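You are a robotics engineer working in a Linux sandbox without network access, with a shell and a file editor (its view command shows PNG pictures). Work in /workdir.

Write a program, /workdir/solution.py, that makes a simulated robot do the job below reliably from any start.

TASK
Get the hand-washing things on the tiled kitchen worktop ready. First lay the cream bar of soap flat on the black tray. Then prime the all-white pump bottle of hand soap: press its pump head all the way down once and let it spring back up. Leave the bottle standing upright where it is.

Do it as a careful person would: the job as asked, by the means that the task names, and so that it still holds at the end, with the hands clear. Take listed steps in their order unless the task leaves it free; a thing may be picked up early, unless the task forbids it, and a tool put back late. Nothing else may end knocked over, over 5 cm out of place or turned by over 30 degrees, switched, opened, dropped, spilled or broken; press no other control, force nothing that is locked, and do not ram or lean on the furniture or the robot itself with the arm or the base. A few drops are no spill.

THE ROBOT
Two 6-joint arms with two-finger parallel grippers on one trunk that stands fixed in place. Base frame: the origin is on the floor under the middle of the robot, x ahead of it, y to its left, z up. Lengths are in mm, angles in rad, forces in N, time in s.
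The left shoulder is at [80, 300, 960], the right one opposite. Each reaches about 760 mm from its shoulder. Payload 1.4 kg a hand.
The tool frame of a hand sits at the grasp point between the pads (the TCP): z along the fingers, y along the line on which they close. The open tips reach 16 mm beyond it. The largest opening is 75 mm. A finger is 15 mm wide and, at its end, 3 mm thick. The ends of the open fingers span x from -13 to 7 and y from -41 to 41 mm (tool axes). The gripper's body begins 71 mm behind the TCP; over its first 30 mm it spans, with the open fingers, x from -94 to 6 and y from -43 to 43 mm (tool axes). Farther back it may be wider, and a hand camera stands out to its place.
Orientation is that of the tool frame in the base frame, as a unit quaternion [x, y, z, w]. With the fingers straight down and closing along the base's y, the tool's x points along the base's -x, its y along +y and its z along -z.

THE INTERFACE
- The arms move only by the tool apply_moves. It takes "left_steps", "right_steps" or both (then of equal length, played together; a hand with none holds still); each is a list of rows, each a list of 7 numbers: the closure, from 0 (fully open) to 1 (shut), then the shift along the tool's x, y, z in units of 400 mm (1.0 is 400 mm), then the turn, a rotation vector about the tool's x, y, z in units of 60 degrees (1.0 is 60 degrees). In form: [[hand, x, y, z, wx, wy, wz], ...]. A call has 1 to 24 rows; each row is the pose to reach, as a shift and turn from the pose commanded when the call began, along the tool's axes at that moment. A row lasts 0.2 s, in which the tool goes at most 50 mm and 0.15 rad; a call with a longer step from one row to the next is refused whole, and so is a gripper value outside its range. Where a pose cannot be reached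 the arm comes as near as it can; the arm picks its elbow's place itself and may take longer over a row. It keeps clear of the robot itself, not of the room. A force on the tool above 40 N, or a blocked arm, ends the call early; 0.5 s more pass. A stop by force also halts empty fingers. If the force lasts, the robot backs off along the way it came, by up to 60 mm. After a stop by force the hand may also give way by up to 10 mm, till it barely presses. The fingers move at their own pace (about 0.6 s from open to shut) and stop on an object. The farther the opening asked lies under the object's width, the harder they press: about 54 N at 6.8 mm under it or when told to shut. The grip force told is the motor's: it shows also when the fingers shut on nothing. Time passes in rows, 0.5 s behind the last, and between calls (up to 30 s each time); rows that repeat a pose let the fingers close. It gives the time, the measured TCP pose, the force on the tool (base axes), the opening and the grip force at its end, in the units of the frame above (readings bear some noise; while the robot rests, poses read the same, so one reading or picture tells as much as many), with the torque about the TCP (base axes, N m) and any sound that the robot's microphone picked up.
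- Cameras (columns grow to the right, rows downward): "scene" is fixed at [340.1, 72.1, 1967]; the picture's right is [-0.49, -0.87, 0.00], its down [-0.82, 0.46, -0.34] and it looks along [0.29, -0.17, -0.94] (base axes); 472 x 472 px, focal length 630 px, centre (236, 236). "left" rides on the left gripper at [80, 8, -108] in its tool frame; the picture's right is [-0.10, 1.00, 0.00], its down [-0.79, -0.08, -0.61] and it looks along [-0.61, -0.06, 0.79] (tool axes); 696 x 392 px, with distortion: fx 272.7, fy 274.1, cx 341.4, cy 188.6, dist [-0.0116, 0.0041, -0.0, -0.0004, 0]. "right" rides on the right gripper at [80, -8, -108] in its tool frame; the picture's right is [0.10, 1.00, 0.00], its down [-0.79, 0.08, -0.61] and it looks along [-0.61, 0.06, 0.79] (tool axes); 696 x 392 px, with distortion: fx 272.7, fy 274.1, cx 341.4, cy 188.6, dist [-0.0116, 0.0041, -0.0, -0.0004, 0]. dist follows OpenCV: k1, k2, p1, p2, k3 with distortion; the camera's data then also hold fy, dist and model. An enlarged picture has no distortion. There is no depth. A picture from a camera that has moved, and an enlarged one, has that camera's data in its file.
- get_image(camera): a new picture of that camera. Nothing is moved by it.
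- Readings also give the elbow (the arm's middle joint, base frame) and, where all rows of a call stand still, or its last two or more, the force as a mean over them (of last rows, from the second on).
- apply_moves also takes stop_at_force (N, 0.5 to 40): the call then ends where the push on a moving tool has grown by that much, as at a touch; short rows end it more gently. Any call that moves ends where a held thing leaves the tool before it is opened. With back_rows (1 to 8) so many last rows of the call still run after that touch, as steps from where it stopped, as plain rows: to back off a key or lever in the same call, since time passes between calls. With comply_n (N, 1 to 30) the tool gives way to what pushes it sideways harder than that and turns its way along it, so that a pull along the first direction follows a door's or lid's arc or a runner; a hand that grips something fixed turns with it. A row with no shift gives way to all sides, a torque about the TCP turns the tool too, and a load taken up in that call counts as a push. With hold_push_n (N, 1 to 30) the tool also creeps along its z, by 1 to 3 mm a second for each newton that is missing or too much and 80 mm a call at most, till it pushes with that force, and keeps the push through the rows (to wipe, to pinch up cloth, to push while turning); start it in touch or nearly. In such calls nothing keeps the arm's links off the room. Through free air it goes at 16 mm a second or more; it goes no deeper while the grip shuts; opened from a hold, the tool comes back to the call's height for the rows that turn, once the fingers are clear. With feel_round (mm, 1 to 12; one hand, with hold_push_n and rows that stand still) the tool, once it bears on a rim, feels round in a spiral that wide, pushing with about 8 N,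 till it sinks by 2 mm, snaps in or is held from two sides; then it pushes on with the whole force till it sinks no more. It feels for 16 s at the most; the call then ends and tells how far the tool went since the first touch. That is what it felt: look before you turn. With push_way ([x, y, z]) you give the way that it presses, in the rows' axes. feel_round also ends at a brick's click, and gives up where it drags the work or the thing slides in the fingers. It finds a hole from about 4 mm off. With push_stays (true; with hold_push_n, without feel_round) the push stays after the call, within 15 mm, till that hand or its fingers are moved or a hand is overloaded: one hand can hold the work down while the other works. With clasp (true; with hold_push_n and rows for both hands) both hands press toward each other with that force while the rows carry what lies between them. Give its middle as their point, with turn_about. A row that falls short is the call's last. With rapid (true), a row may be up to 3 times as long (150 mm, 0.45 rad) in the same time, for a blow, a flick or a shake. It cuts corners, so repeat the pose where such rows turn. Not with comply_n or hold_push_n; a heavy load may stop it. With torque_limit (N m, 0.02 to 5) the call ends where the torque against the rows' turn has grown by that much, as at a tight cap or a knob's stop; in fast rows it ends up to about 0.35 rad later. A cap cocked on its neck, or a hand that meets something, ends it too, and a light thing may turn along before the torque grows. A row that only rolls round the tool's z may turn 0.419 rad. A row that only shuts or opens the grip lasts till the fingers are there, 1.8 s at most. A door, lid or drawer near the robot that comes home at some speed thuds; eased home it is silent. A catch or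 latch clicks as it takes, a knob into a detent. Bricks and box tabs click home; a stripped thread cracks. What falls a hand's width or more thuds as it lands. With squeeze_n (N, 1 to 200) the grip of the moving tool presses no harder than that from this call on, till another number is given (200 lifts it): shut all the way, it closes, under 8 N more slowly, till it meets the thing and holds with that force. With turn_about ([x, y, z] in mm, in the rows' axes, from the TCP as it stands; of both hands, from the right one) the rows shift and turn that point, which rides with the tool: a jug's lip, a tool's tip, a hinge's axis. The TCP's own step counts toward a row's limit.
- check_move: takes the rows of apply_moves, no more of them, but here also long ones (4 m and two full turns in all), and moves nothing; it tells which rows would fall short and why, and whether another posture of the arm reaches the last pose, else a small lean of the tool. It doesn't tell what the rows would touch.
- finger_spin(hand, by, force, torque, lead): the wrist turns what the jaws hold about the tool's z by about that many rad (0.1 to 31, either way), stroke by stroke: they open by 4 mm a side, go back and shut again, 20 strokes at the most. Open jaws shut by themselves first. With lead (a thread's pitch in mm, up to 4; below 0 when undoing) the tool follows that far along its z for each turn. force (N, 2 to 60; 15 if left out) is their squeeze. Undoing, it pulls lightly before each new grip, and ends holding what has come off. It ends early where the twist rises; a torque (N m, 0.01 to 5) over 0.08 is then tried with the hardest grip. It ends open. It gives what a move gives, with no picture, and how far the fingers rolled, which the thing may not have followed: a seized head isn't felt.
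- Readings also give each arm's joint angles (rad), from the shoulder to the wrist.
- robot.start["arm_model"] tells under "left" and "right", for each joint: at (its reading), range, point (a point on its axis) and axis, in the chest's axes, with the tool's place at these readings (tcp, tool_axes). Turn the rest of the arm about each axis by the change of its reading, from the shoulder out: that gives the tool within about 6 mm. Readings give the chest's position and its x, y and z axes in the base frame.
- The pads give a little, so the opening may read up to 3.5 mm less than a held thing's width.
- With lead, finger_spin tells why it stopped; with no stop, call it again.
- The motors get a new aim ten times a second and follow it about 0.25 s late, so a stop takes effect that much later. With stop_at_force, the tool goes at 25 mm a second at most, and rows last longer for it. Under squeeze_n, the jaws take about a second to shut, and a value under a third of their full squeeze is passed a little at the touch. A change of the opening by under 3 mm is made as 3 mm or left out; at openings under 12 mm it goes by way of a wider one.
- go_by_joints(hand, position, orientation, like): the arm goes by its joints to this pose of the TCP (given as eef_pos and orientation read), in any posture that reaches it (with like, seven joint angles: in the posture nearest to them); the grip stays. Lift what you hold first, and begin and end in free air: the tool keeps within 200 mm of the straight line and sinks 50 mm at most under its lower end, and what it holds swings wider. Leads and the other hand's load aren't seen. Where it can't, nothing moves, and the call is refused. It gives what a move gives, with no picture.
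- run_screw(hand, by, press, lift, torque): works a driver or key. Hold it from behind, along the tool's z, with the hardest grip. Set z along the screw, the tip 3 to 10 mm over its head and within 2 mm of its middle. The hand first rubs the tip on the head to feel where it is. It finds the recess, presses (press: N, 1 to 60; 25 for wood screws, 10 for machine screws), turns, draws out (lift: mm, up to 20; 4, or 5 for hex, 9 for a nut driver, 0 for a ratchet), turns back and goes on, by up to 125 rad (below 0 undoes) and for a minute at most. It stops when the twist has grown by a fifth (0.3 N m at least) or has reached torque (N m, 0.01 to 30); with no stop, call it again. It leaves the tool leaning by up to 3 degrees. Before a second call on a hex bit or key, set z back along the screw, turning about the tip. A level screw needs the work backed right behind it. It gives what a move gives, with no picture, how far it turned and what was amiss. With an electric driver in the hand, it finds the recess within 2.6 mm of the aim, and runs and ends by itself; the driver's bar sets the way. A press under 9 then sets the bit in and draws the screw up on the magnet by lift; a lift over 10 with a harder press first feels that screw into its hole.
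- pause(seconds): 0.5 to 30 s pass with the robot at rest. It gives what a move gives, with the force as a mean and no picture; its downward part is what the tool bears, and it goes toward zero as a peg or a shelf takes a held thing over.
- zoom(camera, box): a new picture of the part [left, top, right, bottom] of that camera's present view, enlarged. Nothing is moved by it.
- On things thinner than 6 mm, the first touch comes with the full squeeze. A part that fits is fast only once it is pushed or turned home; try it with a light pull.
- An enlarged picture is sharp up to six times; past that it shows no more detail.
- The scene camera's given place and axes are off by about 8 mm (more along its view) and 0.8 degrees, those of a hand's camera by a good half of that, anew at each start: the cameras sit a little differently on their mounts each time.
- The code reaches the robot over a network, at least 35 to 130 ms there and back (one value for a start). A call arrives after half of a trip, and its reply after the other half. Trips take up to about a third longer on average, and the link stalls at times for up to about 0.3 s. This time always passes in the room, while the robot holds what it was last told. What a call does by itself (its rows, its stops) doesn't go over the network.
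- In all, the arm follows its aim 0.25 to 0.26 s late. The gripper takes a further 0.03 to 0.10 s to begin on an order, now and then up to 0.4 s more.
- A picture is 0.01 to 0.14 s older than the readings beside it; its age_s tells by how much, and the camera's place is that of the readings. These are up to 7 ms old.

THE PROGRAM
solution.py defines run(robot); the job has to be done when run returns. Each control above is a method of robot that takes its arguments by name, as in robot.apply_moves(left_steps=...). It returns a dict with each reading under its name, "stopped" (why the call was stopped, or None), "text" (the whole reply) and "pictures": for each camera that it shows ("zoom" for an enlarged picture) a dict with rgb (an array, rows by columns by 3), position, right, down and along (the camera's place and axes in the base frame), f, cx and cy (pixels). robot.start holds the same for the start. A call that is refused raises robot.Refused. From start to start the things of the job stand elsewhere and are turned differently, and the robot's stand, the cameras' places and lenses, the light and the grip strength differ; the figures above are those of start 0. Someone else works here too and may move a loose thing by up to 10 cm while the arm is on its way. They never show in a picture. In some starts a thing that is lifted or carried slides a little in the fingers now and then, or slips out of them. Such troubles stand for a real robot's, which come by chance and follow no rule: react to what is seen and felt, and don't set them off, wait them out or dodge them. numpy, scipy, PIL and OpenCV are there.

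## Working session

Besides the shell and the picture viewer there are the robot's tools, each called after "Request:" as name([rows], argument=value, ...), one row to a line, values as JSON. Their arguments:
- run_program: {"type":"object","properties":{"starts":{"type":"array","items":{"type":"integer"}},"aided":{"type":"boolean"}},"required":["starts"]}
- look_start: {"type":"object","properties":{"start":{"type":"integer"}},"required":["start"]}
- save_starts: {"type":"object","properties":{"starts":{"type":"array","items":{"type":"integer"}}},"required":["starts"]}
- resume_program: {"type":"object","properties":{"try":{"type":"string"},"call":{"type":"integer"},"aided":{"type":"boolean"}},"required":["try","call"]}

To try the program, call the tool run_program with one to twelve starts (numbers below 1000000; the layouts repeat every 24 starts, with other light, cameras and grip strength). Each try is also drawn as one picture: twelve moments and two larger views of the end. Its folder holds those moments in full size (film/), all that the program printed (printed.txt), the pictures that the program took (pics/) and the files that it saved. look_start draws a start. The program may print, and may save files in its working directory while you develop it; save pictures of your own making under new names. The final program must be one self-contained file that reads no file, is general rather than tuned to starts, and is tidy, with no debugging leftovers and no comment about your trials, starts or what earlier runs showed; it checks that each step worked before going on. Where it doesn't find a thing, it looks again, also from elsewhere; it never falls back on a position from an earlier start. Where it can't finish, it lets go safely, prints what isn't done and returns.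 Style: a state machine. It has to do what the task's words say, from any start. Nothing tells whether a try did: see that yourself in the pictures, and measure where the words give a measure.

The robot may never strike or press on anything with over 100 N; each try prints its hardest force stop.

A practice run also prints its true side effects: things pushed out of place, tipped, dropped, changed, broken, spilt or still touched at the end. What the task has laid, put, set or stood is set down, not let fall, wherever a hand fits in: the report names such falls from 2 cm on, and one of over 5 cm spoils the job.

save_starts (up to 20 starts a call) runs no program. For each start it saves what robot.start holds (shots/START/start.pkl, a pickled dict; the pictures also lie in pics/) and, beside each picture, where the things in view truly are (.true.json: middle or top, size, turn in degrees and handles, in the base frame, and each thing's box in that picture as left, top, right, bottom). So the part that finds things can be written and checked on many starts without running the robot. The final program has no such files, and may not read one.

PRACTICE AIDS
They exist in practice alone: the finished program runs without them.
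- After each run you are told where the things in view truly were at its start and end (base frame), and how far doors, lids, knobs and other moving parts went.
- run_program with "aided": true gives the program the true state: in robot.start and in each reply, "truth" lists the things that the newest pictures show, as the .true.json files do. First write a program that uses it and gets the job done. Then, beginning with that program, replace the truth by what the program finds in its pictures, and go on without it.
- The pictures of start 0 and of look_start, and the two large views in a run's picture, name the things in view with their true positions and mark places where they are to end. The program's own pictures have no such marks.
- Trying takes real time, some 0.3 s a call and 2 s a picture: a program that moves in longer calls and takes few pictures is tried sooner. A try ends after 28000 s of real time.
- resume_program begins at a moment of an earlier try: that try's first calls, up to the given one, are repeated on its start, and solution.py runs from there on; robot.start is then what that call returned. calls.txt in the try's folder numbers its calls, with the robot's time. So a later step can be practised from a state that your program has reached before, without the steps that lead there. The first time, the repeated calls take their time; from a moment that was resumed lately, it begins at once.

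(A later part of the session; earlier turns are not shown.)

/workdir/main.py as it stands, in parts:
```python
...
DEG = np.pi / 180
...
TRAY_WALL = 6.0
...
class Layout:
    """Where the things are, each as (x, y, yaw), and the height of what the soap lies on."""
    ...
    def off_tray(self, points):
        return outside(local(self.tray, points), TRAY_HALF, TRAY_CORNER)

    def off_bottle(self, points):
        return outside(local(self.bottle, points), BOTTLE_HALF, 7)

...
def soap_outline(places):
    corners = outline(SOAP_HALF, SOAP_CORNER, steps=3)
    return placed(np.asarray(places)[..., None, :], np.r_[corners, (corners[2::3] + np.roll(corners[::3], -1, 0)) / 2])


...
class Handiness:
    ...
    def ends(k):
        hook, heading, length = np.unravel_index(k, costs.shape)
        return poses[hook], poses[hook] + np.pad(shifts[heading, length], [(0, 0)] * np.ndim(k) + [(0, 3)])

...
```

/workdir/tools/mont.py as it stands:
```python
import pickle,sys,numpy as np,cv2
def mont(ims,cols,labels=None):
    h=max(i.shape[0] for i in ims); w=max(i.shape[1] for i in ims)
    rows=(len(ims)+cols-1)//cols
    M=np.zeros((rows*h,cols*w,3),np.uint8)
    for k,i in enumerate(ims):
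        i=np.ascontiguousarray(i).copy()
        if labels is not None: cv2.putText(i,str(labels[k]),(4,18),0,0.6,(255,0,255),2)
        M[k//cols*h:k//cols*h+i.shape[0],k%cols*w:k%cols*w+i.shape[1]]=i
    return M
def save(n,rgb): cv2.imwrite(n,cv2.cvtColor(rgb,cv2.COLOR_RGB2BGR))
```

Request:
run_program(starts=[9612,9613,9614,9615,9616,9617,9618,9619,9620,9621,9622,9623])

```text
start 9612: the program ran to its end; ended at 260 s after 207 calls; force stops 0; side effects: none; picture: runs/082_start9612/film.png
truly, at the start (base frame, mm): bar of soap middle [632.0, 170.0, 892.0], turned 79.0 degrees; tea tray top [685.0, -177.0, 885.0], turned 114.0 degrees; hand soap pump middle [668.0, -139.0, 1050.0], slid to -0.0 (shut 0.0, open 13.0); left burner knob middle [507.0, -430.0, 780.0], turned to 0.0 degrees (shut 0.0, open 150.0); rear burner knob middle [507.0, -430.0, 700.0], turned to 0.0 degrees (shut 0.0, open 150.0); lacquer tray middle [685.0, -177.0, 889.0], turned 114.0 degrees; hand soap bottle middle [665.0, -131.0, 957.0], turned 24.0 degrees; chopstick drawer middle [702.0, -61.0, 767.0], slid to 0.0 (shut 0.0, open 400.0); right sink cupboard door middle [523.0, 448.0, 505.0], turned to 0.0 degrees (shut 0.0, open 100.0); fish grill drawer middle [602.0, -655.0, 704.0], slid to 0.0 (shut 0.0, open 320.0)
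truly, at the end (base frame, mm): bar of soap middle [684.0, -251.0, 897.0], turned 6.0 degrees; tea tray top [685.0, -177.0, 885.0], turned 114.0 degrees; hand soap pump middle [669.0, -139.0, 1050.0], slid to -0.0 (shut 0.0, open 13.0); left burner knob middle [507.0, -430.0, 780.0], turned to 0.0 degrees (shut 0.0, open 150.0); rear burner knob middle [507.0, -430.0, 700.0], turned to 0.0 degrees (shut 0.0, open 150.0); hand soap bottle middle [665.0, -131.0, 957.0], turned 24.0 degrees; lacquer tray middle [685.0, -177.0, 889.0], turned 114.0 degrees
truly, parts that move: hand soap pump slides from 0 (shut) to 13 (open) mm: -0 at the start, -0 to 1.3 on the way, -0 at the end; left burner knob turns from 0 (shut) to 150 (open) degrees: 0 at the start, 0 to 0 on the way, 0 at the end; rear burner knob turns from 0 (shut) to 150 (open) degrees: 0 at the start, 0 to 0 on the way, 0 at the end; chopstick drawer slides from 0 (shut) to 400 (open) mm: 0 at the start, 0 to 0 on the way, 0 at the end; right sink cupboard door turns from 0 (shut) to 100 (open) degrees: 0 at the start, 0 to 0 on the way, 0 at the end; fish grill drawer slides from 0 (shut) to 320 (open) mm: 0 at the start, 0 to 0 on the way, 0 at the end
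carry: the right arm stopped in row 8 (right hand): the held thing left the tool; the commanded pose is now the measured one

start 9613: the program ran to its end; ended at 175 s after 149 calls; force stops 0; side effects: none; picture: runs/082_start9613/film.png
truly, at the start (base frame, mm): bar of soap middle [658.0, 71.0, 892.0], turned 37.0 degrees; tea tray top [687.0, -121.0, 885.0], turned -180.0 degrees; hand soap pump middle [645.0, -121.0, 1050.0], slid to -0.0 (shut 0.0, open 13.0); left burner knob middle [507.0, -430.0, 780.0], turned to -0.0 degrees (shut 0.0, open 150.0); rear burner knob middle [507.0, -430.0, 700.0], turned to -0.0 degrees (shut 0.0, open 150.0); hand soap bottle middle [637.0, -121.0, 957.0], turned 90.0 degrees; lacquer tray middle [687.0, -121.0, 889.0], turned -180.0 degrees; chopstick drawer middle [702.0, -61.0, 767.0], slid to 0.0 (shut 0.0, open 400.0); right sink cupboard door middle [523.0, 448.0, 505.0], turned to 0.0 degrees (shut 0.0, open 100.0); fish grill drawer middle [602.0, -655.0, 704.0], slid to 0.0 (shut 0.0, open 320.0)
truly, at the end (base frame, mm): bar of soap middle [594.0, -71.0, 897.0], turned 3.0 degrees; tea tray top [687.0, -121.0, 885.0], turned -180.0 degrees; hand soap pump middle [645.0, -121.0, 1050.0], slid to -0.0 (shut 0.0, open 13.0); left burner knob middle [507.0, -430.0, 780.0], turned to -0.0 degrees (shut 0.0, open 150.0); rear burner knob middle [507.0, -430.0, 700.0], turned to -0.0 degrees (shut 0.0, open 150.0); hand soap bottle middle [637.0, -121.0, 957.0], turned 90.0 degrees; lacquer tray middle [687.0, -121.0, 889.0], turned -180.0 degrees
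truly, parts that move: hand soap pump slides from 0 (shut) to 13 (open) mm: -0 at the start, -0 to 2.6 on the way, -0 at the end; left burner knob turns from 0 (shut) to 150 (open) degrees: -0 at the start, -0 to -0 on the way, -0 at the end; rear burner knob turns from 0 (shut) to 150 (open) degrees: -0 at the start, -0 to -0 on the way, -0 at the end; chopstick drawer slides from 0 (shut) to 400 (open) mm: 0 at the start, 0 to 0 on the way, 0 at the end; right sink cupboard door turns from 0 (shut) to 100 (open) degrees: 0 at the start, 0 to 0 on the way, 0 at the end; fish grill drawer slides from 0 (shut) to 320 (open) mm: 0 at the start, 0 to 0 on the way, 0 at the end

start 9614: the program ran to its end; ended at 183 s after 138 calls; force stops 0; side effects: none; picture: runs/082_start9614/film.png
truly, at the start (base frame, mm): bar of soap middle [765.0, 109.0, 892.0], turned -111.0 degrees; tea tray top [699.0, -100.0, 885.0], turned -10.0 degrees; hand soap pump middle [740.0, -107.0, 1050.0], slid to -0.0 (shut 0.0, open 13.0); left burner knob middle [507.0, -430.0, 780.0], turned to -0.0 degrees (shut 0.0, open 150.0); rear burner knob middle [507.0, -430.0, 700.0], turned to 0.0 degrees (shut 0.0, open 150.0); lacquer tray middle [699.0, -100.0, 889.0], turned -10.0 degrees; chopstick drawer middle [702.0, -61.0, 767.0], slid to 0.0 (shut 0.0, open 400.0); hand soap bottle middle [748.0, -108.0, 957.0], turned -100.0 degrees; right sink cupboard door middle [523.0, 448.0, 505.0], turned to 0.0 degrees (shut 0.0, open 100.0); fish grill drawer middle [602.0, -655.0, 704.0], slid to 0.0 (shut 0.0, open 320.0)
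truly, at the end (base frame, mm): bar of soap middle [623.0, -46.0, 897.0], turned -34.0 degrees; tea tray top [699.0, -100.0, 885.0], turned -10.0 degrees; hand soap pump middle [740.0, -107.0, 1050.0], slid to -0.0 (shut 0.0, open 13.0); left burner knob middle [507.0, -430.0, 780.0], turned to -0.0 degrees (shut 0.0, open 150.0); rear burner knob middle [507.0, -430.0, 700.0], turned to 0.0 degrees (shut 0.0, open 150.0); lacquer tray middle [699.0, -100.0, 889.0], turned -10.0 degrees
truly, parts that move: hand soap pump slides from 0 (shut) to 13 (open) mm: -0 at the start, -0 to 1.5 on the way, -0 at the end; left burner knob turns from 0 (shut) to 150 (open) degrees: -0 at the start, -0 to -0 on the way, -0 at the end; rear burner knob turns from 0 (shut) to 150 (open) degrees: 0 at the start, 0 to 0 on the way, 0 at the end; chopstick drawer slides from 0 (shut) to 400 (open) mm: 0 at the start, 0 to 0 on the way, 0 at the end; right sink cupboard door turns from 0 (shut) to 100 (open) degrees: 0 at the start, 0 to 0 on the way, 0 at the end; fish grill drawer slides from 0 (shut) to 320 (open) mm: 0 at the start, 0 to 0 on the way, 0 at the end

start 9615: the program ran to its end; ended at 214 s after 166 calls; force stops 0; side effects: none; picture: runs/082_start9615/film.png
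truly, at the start (base frame, mm): bar of soap middle [587.0, 75.0, 892.0], turned 114.0 degrees; tea tray top [742.0, -166.0, 885.0], turned 110.0 degrees; hand soap pump middle [728.0, -127.0, 1050.0], slid to -0.0 (shut 0.0, open 13.0); left burner knob middle [507.0, -480.0, 780.0], turned to -0.0 degrees (shut 0.0, open 150.0); rear burner knob middle [507.0, -480.0, 700.0], turned to -0.0 degrees (shut 0.0, open 150.0); lacquer tray middle [742.0, -166.0, 889.0], turned 110.0 degrees; chopstick drawer middle [702.0, -111.0, 767.0], slid to 0.0 (shut 0.0, open 400.0); hand soap bottle middle [725.0, -119.0, 957.0], turned 20.0 degrees; right sink cupboard door middle [523.0, 398.0, 505.0], turned to 0.0 degrees (shut 0.0, open 100.0)
truly, at the end (base frame, mm): bar of soap middle [747.0, -216.0, 897.0], turned -163.0 degrees; tea tray top [742.0, -166.0, 885.0], turned 110.0 degrees; hand soap pump middle [728.0, -127.0, 1050.0], slid to -0.0 (shut 0.0, open 13.0); left burner knob middle [507.0, -480.0, 780.0], turned to -0.0 degrees (shut 0.0, open 150.0); rear burner knob middle [507.0, -480.0, 700.0], turned to -0.0 degrees (shut 0.0, open 150.0); hand soap bottle middle [725.0, -119.0, 957.0], turned 20.0 degrees; lacquer tray middle [742.0, -166.0, 889.0], turned 110.0 degrees
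truly, parts that move: hand soap pump slides from 0 (shut) to 13 (open) mm: -0 at the start, -0 to 1.5 on the way, -0 at the end; left burner knob turns from 0 (shut) to 150 (open) degrees: -0 at the start, -0 to -0 on the way, -0 at the end; rear burner knob turns from 0 (shut) to 150 (open) degrees: -0 at the start, -0 to -0 on the way, -0 at the end; chopstick drawer slides from 0 (shut) to 400 (open) mm: 0 at the start, 0 to 0 on the way, 0 at the end; right sink cupboard door turns from 0 (shut) to 100 (open) degrees: 0 at the start, 0 to 0 on the way, 0 at the end
carry: the right arm stopped in row 10 (right hand): the held thing left the tool; the commanded pose is now the measured one

start 9616: the program ran to its end; ended at 177 s after 152 calls; force stops 0; side effects: none; picture: runs/082_start9616/film.png
truly, at the start (base frame, mm): bar of soap middle [623.0, 64.0, 892.0], turned 139.0 degrees; tea tray top [739.0, -241.0, 885.0], turned 87.0 degrees; hand soap pump middle [741.0, -199.0, 1050.0], slid to -0.0 (shut 0.0, open 13.0); left burner knob middle [507.0, -430.0, 780.0], turned to 0.0 degrees (shut 0.0, open 150.0); rear burner knob middle [507.0, -430.0, 700.0], turned to 0.0 degrees (shut 0.0, open 150.0); lacquer tray middle [739.0, -241.0, 889.0], turned 87.0 degrees; hand soap bottle middle [742.0, -191.0, 957.0], turned -3.0 degrees; chopstick drawer middle [702.0, -61.0, 767.0], slid to 0.0 (shut 0.0, open 400.0); right sink cupboard door middle [523.0, 448.0, 505.0], turned to 0.0 degrees (shut 0.0, open 100.0); fish grill drawer middle [602.0, -655.0, 704.0], slid to 0.0 (shut 0.0, open 320.0)
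truly, at the end (base frame, mm): bar of soap middle [712.0, -283.0, 897.0], turned -179.0 degrees; tea tray top [739.0, -241.0, 885.0], turned 87.0 degrees; hand soap pump middle [741.0, -199.0, 1050.0], slid to -0.0 (shut 0.0, open 13.0); left burner knob middle [507.0, -430.0, 780.0], turned to 0.0 degrees (shut 0.0, open 150.0); rear burner knob middle [507.0, -430.0, 700.0], turned to 0.0 degrees (shut 0.0, open 150.0); lacquer tray middle [739.0, -241.0, 889.0], turned 87.0 degrees; hand soap bottle middle [742.0, -191.0, 957.0], turned -3.0 degrees
truly, parts that move: hand soap pump slides from 0 (shut) to 13 (open) mm: -0 at the start, -0 to 1.8 on the way, -0 at the end; left burner knob turns from 0 (shut) to 150 (open) degrees: 0 at the start, 0 to 0 on the way, 0 at the end; rear burner knob turns from 0 (shut) to 150 (open) degrees: 0 at the start, 0 to 0 on the way, 0 at the end; chopstick drawer slides from 0 (shut) to 400 (open) mm: 0 at the start, 0 to 0 on the way, 0 at the end; right sink cupboard door turns from 0 (shut) to 100 (open) degrees: 0 at the start, 0 to 0 on the way, 0 at the end; fish grill drawer slides from 0 (shut) to 320 (open) mm: 0 at the start, 0 to 0 on the way, 0 at the end

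start 9617: the program ran to its end; ended at 175 s after 138 calls; force stops 0; side effects: none; picture: runs/082_start9617/film.png
truly, at the start (base frame, mm): bar of soap middle [576.0, 88.0, 892.0], turned 91.0 degrees; tea tray top [783.0, -122.0, 885.0], turned -117.0 degrees; hand soap pump middle [764.0, -159.0, 1050.0], slid to -0.0 (shut 0.0, open 13.0); left burner knob middle [507.0, -480.0, 780.0], turned to 0.0 degrees (shut 0.0, open 150.0); rear burner knob middle [507.0, -480.0, 700.0], turned to -0.0 degrees (shut 0.0, open 150.0); chopstick drawer middle [702.0, -111.0, 767.0], slid to 0.0 (shut 0.0, open 400.0); hand soap bottle middle [760.0, -166.0, 957.0], turned 153.0 degrees; right sink cupboard door middle [523.0, 398.0, 505.0], turned to 0.0 degrees (shut 0.0, open 100.0); lacquer tray middle [783.0, -122.0, 889.0], turned -117.0 degrees
truly, at the end (base frame, mm): bar of soap middle [696.0, -196.0, 897.0], turned 149.0 degrees; tea tray top [783.0, -122.0, 885.0], turned -117.0 degrees; hand soap pump middle [764.0, -159.0, 1050.0], slid to -0.0 (shut 0.0, open 13.0); left burner knob middle [507.0, -480.0, 780.0], turned to 0.0 degrees (shut 0.0, open 150.0); rear burner knob middle [507.0, -480.0, 700.0], turned to -0.0 degrees (shut 0.0, open 150.0); hand soap bottle middle [760.0, -166.0, 957.0], turned 153.0 degrees
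truly, parts that move: hand soap pump slides from 0 (shut) to 13 (open) mm: -0 at the start, -0 to 1.5 on the way, -0 at the end; left burner knob turns from 0 (shut) to 150 (open) degrees: 0 at the start, 0 to 0 on the way, 0 at the end; rear burner knob turns from 0 (shut) to 150 (open) degrees: -0 at the start, -0 to -0 on the way, -0 at the end; chopstick drawer slides from 0 (shut) to 400 (open) mm: 0 at the start, 0 to 0 on the way, 0 at the end; right sink cupboard door turns from 0 (shut) to 100 (open) degrees: 0 at the start, 0 to 0 on the way, 0 at the end

start 9618: the program ran to its end; ended at 187 s after 155 calls; force stops 0; side effects: none; picture: runs/082_start9618/film.png
truly, at the start (base frame, mm): bar of soap middle [627.0, -74.0, 892.0], turned -48.0 degrees; tea tray top [653.0, -277.0, 886.0], turned -177.0 degrees; hand soap pump middle [612.0, -279.0, 1051.0], slid to -0.0 (shut 0.0, open 13.0); left burner knob middle [507.0, -430.0, 780.0], turned to 0.0 degrees (shut 0.0, open 150.0); hand soap bottle middle [603.0, -280.0, 958.0], turned 93.0 degrees; rear burner knob middle [507.0, -430.0, 700.0], turned to -0.0 degrees (shut 0.0, open 150.0); lacquer tray middle [653.0, -277.0, 890.0], turned -177.0 degrees; chopstick drawer middle [702.0, -61.0, 767.0], slid to 0.0 (shut 0.0, open 400.0); right sink cupboard door middle [523.0, 448.0, 505.0], turned to 0.0 degrees (shut 0.0, open 100.0); fish grill drawer middle [602.0, -655.0, 704.0], slid to 0.0 (shut 0.0, open 320.0)
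truly, at the end (base frame, mm): bar of soap middle [561.0, -224.0, 898.0], turned 4.0 degrees; tea tray top [653.0, -277.0, 886.0], turned -177.0 degrees; hand soap pump middle [612.0, -279.0, 1051.0], slid to -0.0 (shut 0.0, open 13.0); hand soap bottle middle [603.0, -280.0, 958.0], turned 93.0 degrees; left burner knob middle [507.0, -430.0, 780.0], turned to 0.0 degrees (shut 0.0, open 150.0); lacquer tray middle [653.0, -277.0, 890.0], turned -177.0 degrees; rear burner knob middle [507.0, -430.0, 700.0], turned to -0.0 degrees (shut 0.0, open 150.0)
truly, parts that move: hand soap pump slides from 0 (shut) to 13 (open) mm: -0 at the start, -0 to 1.4 on the way, -0 at the end; left burner knob turns from 0 (shut) to 150 (open) degrees: 0 at the start, 0 to 0 on the way, 0 at the end; rear burner knob turns from 0 (shut) to 150 (open) degrees: -0 at the start, -0 to -0 on the way, -0 at the end; chopstick drawer slides from 0 (shut) to 400 (open) mm: 0 at the start, 0 to 0 on the way, 0 at the end; right sink cupboard door turns from 0 (shut) to 100 (open) degrees: 0 at the start, 0 to 0 on the way, 0 at the end; fish grill drawer slides from 0 (shut) to 320 (open) mm: 0 at the start, 0 to 0 on the way, 0 at the end

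start 9619: the program ran to its end; ended at 142 s after 126 calls; force stops 0; side effects: none; picture: runs/082_start9619/film.png
truly, at the start (base frame, mm): bar of soap middle [681.0, 184.0, 894.0], turned -147.0 degrees; tea tray top [659.0, -89.0, 886.0], turned 153.0 degrees; hand soap pump middle [622.0, -70.0, 1051.0], slid to -0.0 (shut 0.0, open 13.0); left burner knob middle [507.0, -430.0, 780.0], turned to 0.0 degrees (shut 0.0, open 150.0); rear burner knob middle [507.0, -430.0, 700.0], turned to 0.0 degrees (shut 0.0, open 150.0); hand soap bottle middle [615.0, -67.0, 958.0], turned 63.0 degrees; lacquer tray middle [659.0, -89.0, 890.0], turned 153.0 degrees; chopstick drawer middle [702.0, -61.0, 767.0], slid to 0.0 (shut 0.0, open 400.0); right sink cupboard door middle [523.0, 448.0, 505.0], turned to 0.0 degrees (shut 0.0, open 100.0); fish grill drawer middle [602.0, -655.0, 704.0], slid to 0.0 (shut 0.0, open 320.0)
truly, at the end (base frame, mm): bar of soap middle [604.0, 0.0, 898.0], turned 165.0 degrees; tea tray top [659.0, -89.0, 886.0], turned 153.0 degrees; hand soap pump middle [622.0, -70.0, 1051.0], slid to -0.0 (shut 0.0, open 13.0); left burner knob middle [507.0, -430.0, 780.0], turned to 0.0 degrees (shut 0.0, open 150.0); rear burner knob middle [507.0, -430.0, 700.0], turned to 0.0 degrees (shut 0.0, open 150.0); hand soap bottle middle [615.0, -67.0, 958.0], turned 63.0 degrees; lacquer tray middle [659.0, -89.0, 890.0], turned 153.0 degrees
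truly, parts that move: hand soap pump slides from 0 (shut) to 13 (open) mm: -0 at the start, -0 to 1.4 on the way, -0 at the end; left burner knob turns from 0 (shut) to 150 (open) degrees: 0 at the start, 0 to 0 on the way, 0 at the end; rear burner knob turns from 0 (shut) to 150 (open) degrees: 0 at the start, 0 to 0 on the way, 0 at the end; chopstick drawer slides from 0 (shut) to 400 (open) mm: 0 at the start, 0 to 0 on the way, 0 at the end; right sink cupboard door turns from 0 (shut) to 100 (open) degrees: 0 at the start, 0 to 0 on the way, 0 at the end; fish grill drawer slides from 0 (shut) to 320 (open) mm: 0 at the start, 0 to 0 on the way, 0 at the end

start 9620: the program ran to its end; ended at 192 s after 137 calls; force stops 0; side effects: none; picture: runs/082_start9620/film.png
truly, at the start (base frame, mm): bar of soap middle [691.0, 161.0, 892.0], turned 72.0 degrees; tea tray top [709.0, -28.0, 885.0], turned 12.0 degrees; hand soap pump middle [750.0, -19.0, 1050.0], slid to -0.0 (shut 0.0, open 13.0); left burner knob middle [507.0, -430.0, 780.0], turned to 0.0 degrees (shut 0.0, open 150.0); rear burner knob middle [507.0, -430.0, 700.0], turned to -0.0 degrees (shut 0.0, open 150.0); chopstick drawer middle [702.0, -61.0, 767.0], slid to 0.0 (shut 0.0, open 400.0); lacquer tray middle [709.0, -28.0, 889.0], turned 12.0 degrees; right sink cupboard door middle [523.0, 448.0, 505.0], turned to 0.0 degrees (shut 0.0, open 100.0); fish grill drawer middle [602.0, -655.0, 704.0], slid to 0.0 (shut 0.0, open 320.0)
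truly, at the end (base frame, mm): bar of soap middle [627.0, -14.0, 897.0], turned 159.0 degrees; tea tray top [709.0, -28.0, 885.0], turned 12.0 degrees; hand soap pump middle [750.0, -19.0, 1050.0], slid to -0.0 (shut 0.0, open 13.0); left burner knob middle [507.0, -430.0, 780.0], turned to 0.0 degrees (shut 0.0, open 150.0); rear burner knob middle [507.0, -430.0, 700.0], turned to -0.0 degrees (shut 0.0, open 150.0)
truly, parts that move: hand soap pump slides from 0 (shut) to 13 (open) mm: -0 at the start, -0 to 1.4 on the way, -0 at the end; left burner knob turns from 0 (shut) to 150 (open) degrees: 0 at the start, 0 to 0 on the way, 0 at the end; rear burner knob turns from 0 (shut) to 150 (open) degrees: -0 at the start, -0 to -0 on the way, -0 at the end; chopstick drawer slides from 0 (shut) to 400 (open) mm: 0 at the start, 0 to 0 on the way, 0 at the end; right sink cupboard door turns from 0 (shut) to 100 (open) degrees: 0 at the start, 0 to 0 on the way, 0 at the end; fish grill drawer slides from 0 (shut) to 320 (open) mm: 0 at the start, 0 to 0 on the way, 0 at the end

start 9621: the program ran to its end; ended at 193 s after 160 calls; force stops 0; side effects: none; picture: runs/082_start9621/film.png
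truly, at the start (base frame, mm): bar of soap middle [626.0, 120.0, 892.0], turned -63.0 degrees; tea tray top [633.0, -220.0, 886.0], turned -155.0 degrees; hand soap pump middle [596.0, -238.0, 1051.0], slid to -0.0 (shut 0.0, open 13.0); left burner knob middle [507.0, -430.0, 780.0], turned to -0.0 degrees (shut 0.0, open 150.0); hand soap bottle middle [588.0, -241.0, 958.0], turned 115.0 degrees; lacquer tray middle [633.0, -220.0, 890.0], turned -155.0 degrees; rear burner knob middle [507.0, -430.0, 700.0], turned to -0.0 degrees (shut 0.0, open 150.0); chopstick drawer middle [702.0, -61.0, 767.0], slid to 0.0 (shut 0.0, open 400.0); right sink cupboard door middle [523.0, 448.0, 505.0], turned to 0.0 degrees (shut 0.0, open 100.0); fish grill drawer middle [602.0, -655.0, 704.0], slid to 0.0 (shut 0.0, open 320.0)
truly, at the end (base frame, mm): bar of soap middle [703.0, -151.0, 897.0], turned -19.0 degrees; tea tray top [633.0, -220.0, 886.0], turned -155.0 degrees; hand soap pump middle [596.0, -238.0, 1051.0], slid to -0.0 (shut 0.0, open 13.0); hand soap bottle middle [588.0, -241.0, 958.0], turned 115.0 degrees; left burner knob middle [507.0, -430.0, 780.0], turned to -0.0 degrees (shut 0.0, open 150.0); lacquer tray middle [633.0, -220.0, 890.0], turned -155.0 degrees; rear burner knob middle [507.0, -430.0, 700.0], turned to -0.0 degrees (shut 0.0, open 150.0)
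truly, parts that move: hand soap pump slides from 0 (shut) to 13 (open) mm: -0 at the start, -0 to 1.4 on the way, -0 at the end; left burner knob turns from 0 (shut) to 150 (open) degrees: -0 at the start, -0 to -0 on the way, -0 at the end; rear burner knob turns from 0 (shut) to 150 (open) degrees: -0 at the start, -0 to -0 on the way, -0 at the end; chopstick drawer slides from 0 (shut) to 400 (open) mm: 0 at the start, 0 to 0 on the way, 0 at the end; right sink cupboard door turns from 0 (shut) to 100 (open) degrees: 0 at the start, 0 to 0 on the way, 0 at the end; fish grill drawer slides from 0 (shut) to 320 (open) mm: 0 at the start, 0 to 0 on the way, 0 at the end

start 9622: the program ran to its end; ended at 170 s after 140 calls; force stops 0; side effects: none; picture: runs/082_start9622/film.png
truly, at the start (base frame, mm): bar of soap middle [688.0, 101.0, 892.0], turned -12.0 degrees; tea tray top [794.0, -136.0, 885.0], turned -77.0 degrees; hand soap pump middle [804.0, -177.0, 1050.0], slid to -0.0 (shut 0.0, open 13.0); left burner knob middle [507.0, -480.0, 780.0], turned to 0.0 degrees (shut 0.0, open 150.0); rear burner knob middle [507.0, -480.0, 700.0], turned to -0.0 degrees (shut 0.0, open 150.0); chopstick drawer middle [702.0, -111.0, 767.0], slid to 0.0 (shut 0.0, open 400.0); right sink cupboard door middle [523.0, 398.0, 505.0], turned to 0.0 degrees (shut 0.0, open 100.0); lacquer tray middle [794.0, -136.0, 889.0], turned -77.0 degrees; hand soap bottle middle [806.0, -185.0, 957.0], turned -166.0 degrees
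truly, at the end (base frame, mm): bar of soap middle [751.0, -104.0, 897.0], turned 16.0 degrees; tea tray top [794.0, -136.0, 885.0], turned -77.0 degrees; hand soap pump middle [804.0, -177.0, 1050.0], slid to -0.0 (shut 0.0, open 13.0); left burner knob middle [507.0, -480.0, 780.0], turned to 0.0 degrees (shut 0.0, open 150.0); rear burner knob middle [507.0, -480.0, 700.0], turned to -0.0 degrees (shut 0.0, open 150.0)
truly, parts that move: hand soap pump slides from 0 (shut) to 13 (open) mm: -0 at the start, -0 to 1.1 on the way, -0 at the end; left burner knob turns from 0 (shut) to 150 (open) degrees: 0 at the start, 0 to 0 on the way, 0 at the end; rear burner knob turns from 0 (shut) to 150 (open) degrees: -0 at the start, -0 to -0 on the way, -0 at the end; chopstick drawer slides from 0 (shut) to 400 (open) mm: 0 at the start, 0 to 0 on the way, 0 at the end; right sink cupboard door turns from 0 (shut) to 100 (open) degrees: 0 at the start, 0 to 0 on the way, 0 at the end; fish grill drawer slides from 0 (shut) to 320 (open) mm: 0 at the start, 0 to 0 on the way, 0 at the end

start 9623: the program ran to its end; ended at 165 s after 131 calls; force stops 0; side effects: none; picture: runs/082_start9623/film.png
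truly, at the start (base frame, mm): bar of soap middle [635.0, 108.0, 892.0], turned -119.0 degrees; tea tray top [670.0, -145.0, 886.0], turned 8.0 degrees; hand soap pump middle [712.0, -139.0, 1051.0], slid to -0.0 (shut 0.0, open 13.0); left burner knob middle [507.0, -430.0, 780.0], turned to -0.0 degrees (shut 0.0, open 150.0); rear burner knob middle [507.0, -430.0, 700.0], turned to -0.0 degrees (shut 0.0, open 150.0); lacquer tray middle [670.0, -145.0, 890.0], turned 8.0 degrees; hand soap bottle middle [720.0, -138.0, 957.0], turned -82.0 degrees; chopstick drawer middle [702.0, -61.0, 767.0], slid to 0.0 (shut 0.0, open 400.0); right sink cupboard door middle [523.0, 448.0, 505.0], turned to 0.0 degrees (shut 0.0, open 100.0); fish grill drawer middle [602.0, -655.0, 704.0], slid to 0.0 (shut 0.0, open 320.0)
truly, at the end (base frame, mm): bar of soap middle [590.0, -110.0, 898.0], turned 179.0 degrees; tea tray top [670.0, -145.0, 886.0], turned 8.0 degrees; hand soap pump middle [712.0, -139.0, 1051.0], slid to -0.0 (shut 0.0, open 13.0); left burner knob middle [507.0, -430.0, 780.0], turned to -0.0 degrees (shut 0.0, open 150.0); rear burner knob middle [507.0, -430.0, 700.0], turned to -0.0 degrees (shut 0.0, open 150.0); lacquer tray middle [670.0, -145.0, 890.0], turned 8.0 degrees; hand soap bottle middle [720.0, -138.0, 957.0], turned -82.0 degrees
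truly, parts that move: hand soap pump slides from 0 (shut) to 13 (open) mm: -0 at the start, -0 to 1.5 on the way, -0 at the end; left burner knob turns from 0 (shut) to 150 (open) degrees: -0 at the start, -0 to -0 on the way, -0 at the end; rear burner knob turns from 0 (shut) to 150 (open) degrees: -0 at the start, -0 to -0 on the way, -0 at the end; chopstick drawer slides from 0 (shut) to 400 (open) mm: 0 at the start, 0 to 0 on the way, 0 at the end; right sink cupboard door turns from 0 (shut) to 100 (open) degrees: 0 at the start, 0 to 0 on the way, 0 at the end; fish grill drawer slides from 0 (shut) to 320 (open) mm: 0 at the start, 0 to 0 on the way, 0 at the end
```

```bash
cd /workdir && python3 - <<'EOF'
import sys; sys.path.insert(0,'/workdir')
from main import *
R={9612:((684,-251,6),(685,-177,114),(665,-131,24)),9613:((594,-71,3),(687,-121,-180),(637,-121,90)),9614:((623,-46,-34),(699,-100,-10),(748,-108,-100)),
9615:((747,-216,-163),(742,-166,110),(725,-119,20)),9616:((712,-283,-179),(739,-241,87),(742,-191,-3)),9617:((696,-196,149),(783,-122,-117),(760,-166,153)),
9618:((561,-224,4),(653,-277,-177),(603,-280,93)),9619:((604,0,165),(659,-89,153),(615,-67,63)),9620:((627,-14,159),(709,-28,12),(758,-18,102)),
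9621:((703,-151,-19),(633,-220,-155),(588,-241,115)),9622:((751,-104,16),(794,-136,-77),(806,-185,-166)),9623:((590,-110,179),(670,-145,8),(720,-138,-82))}
for s,v in R.items():
    so,t,b=[np.array(x,float)*[1,1,DEG] for x in v]; L=Layout(t,b); o=soap_outline(so)
    print(s,'inside wall %.0f'%(-L.off_tray(o).max()-TRAY_WALL),'from bottle %.0f'%L.off_bottle(o).min())
EOF
python3 tools/puddle2.py 082 >/dev/null; python3 - <<'EOF'
import sys,glob; sys.path[:0]=['/workdir','/workdir/tools']
from mont import *; import cv2
ims=[];lab=[]
for d in sorted(glob.glob('/workdir/runs/082_*')):
    fs=sorted(glob.glob(d+'/pics/*.png')); i=max(k for k,f in enumerate(fs) if 'scene' in f)
    ims.append(cv2.resize(cv2.imread(fs[i+1])[...,::-1],(330,330),interpolation=cv2.INTER_AREA)); lab.append(d[-4:])
save('/workdir/view/ends.png',mont(ims,4,lab))
EOF
```

```text
9612 inside wall 23 from bottle 68
9613 inside wall 13 from bottle 2
9614 inside wall 20 from bottle 71
9615 inside wall 43 from bottle 50
9616 inside wall 31 from bottle 43
9617 inside wall 12 from bottle 9
9618 inside wall 12 from bottle 10
9619 inside wall 10 from bottle 12
9620 inside wall 26 from bottle 63
9621 inside wall 12 from bottle 81
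9622 inside wall 21 from bottle 44
9623 inside wall 20 from bottle 65
```

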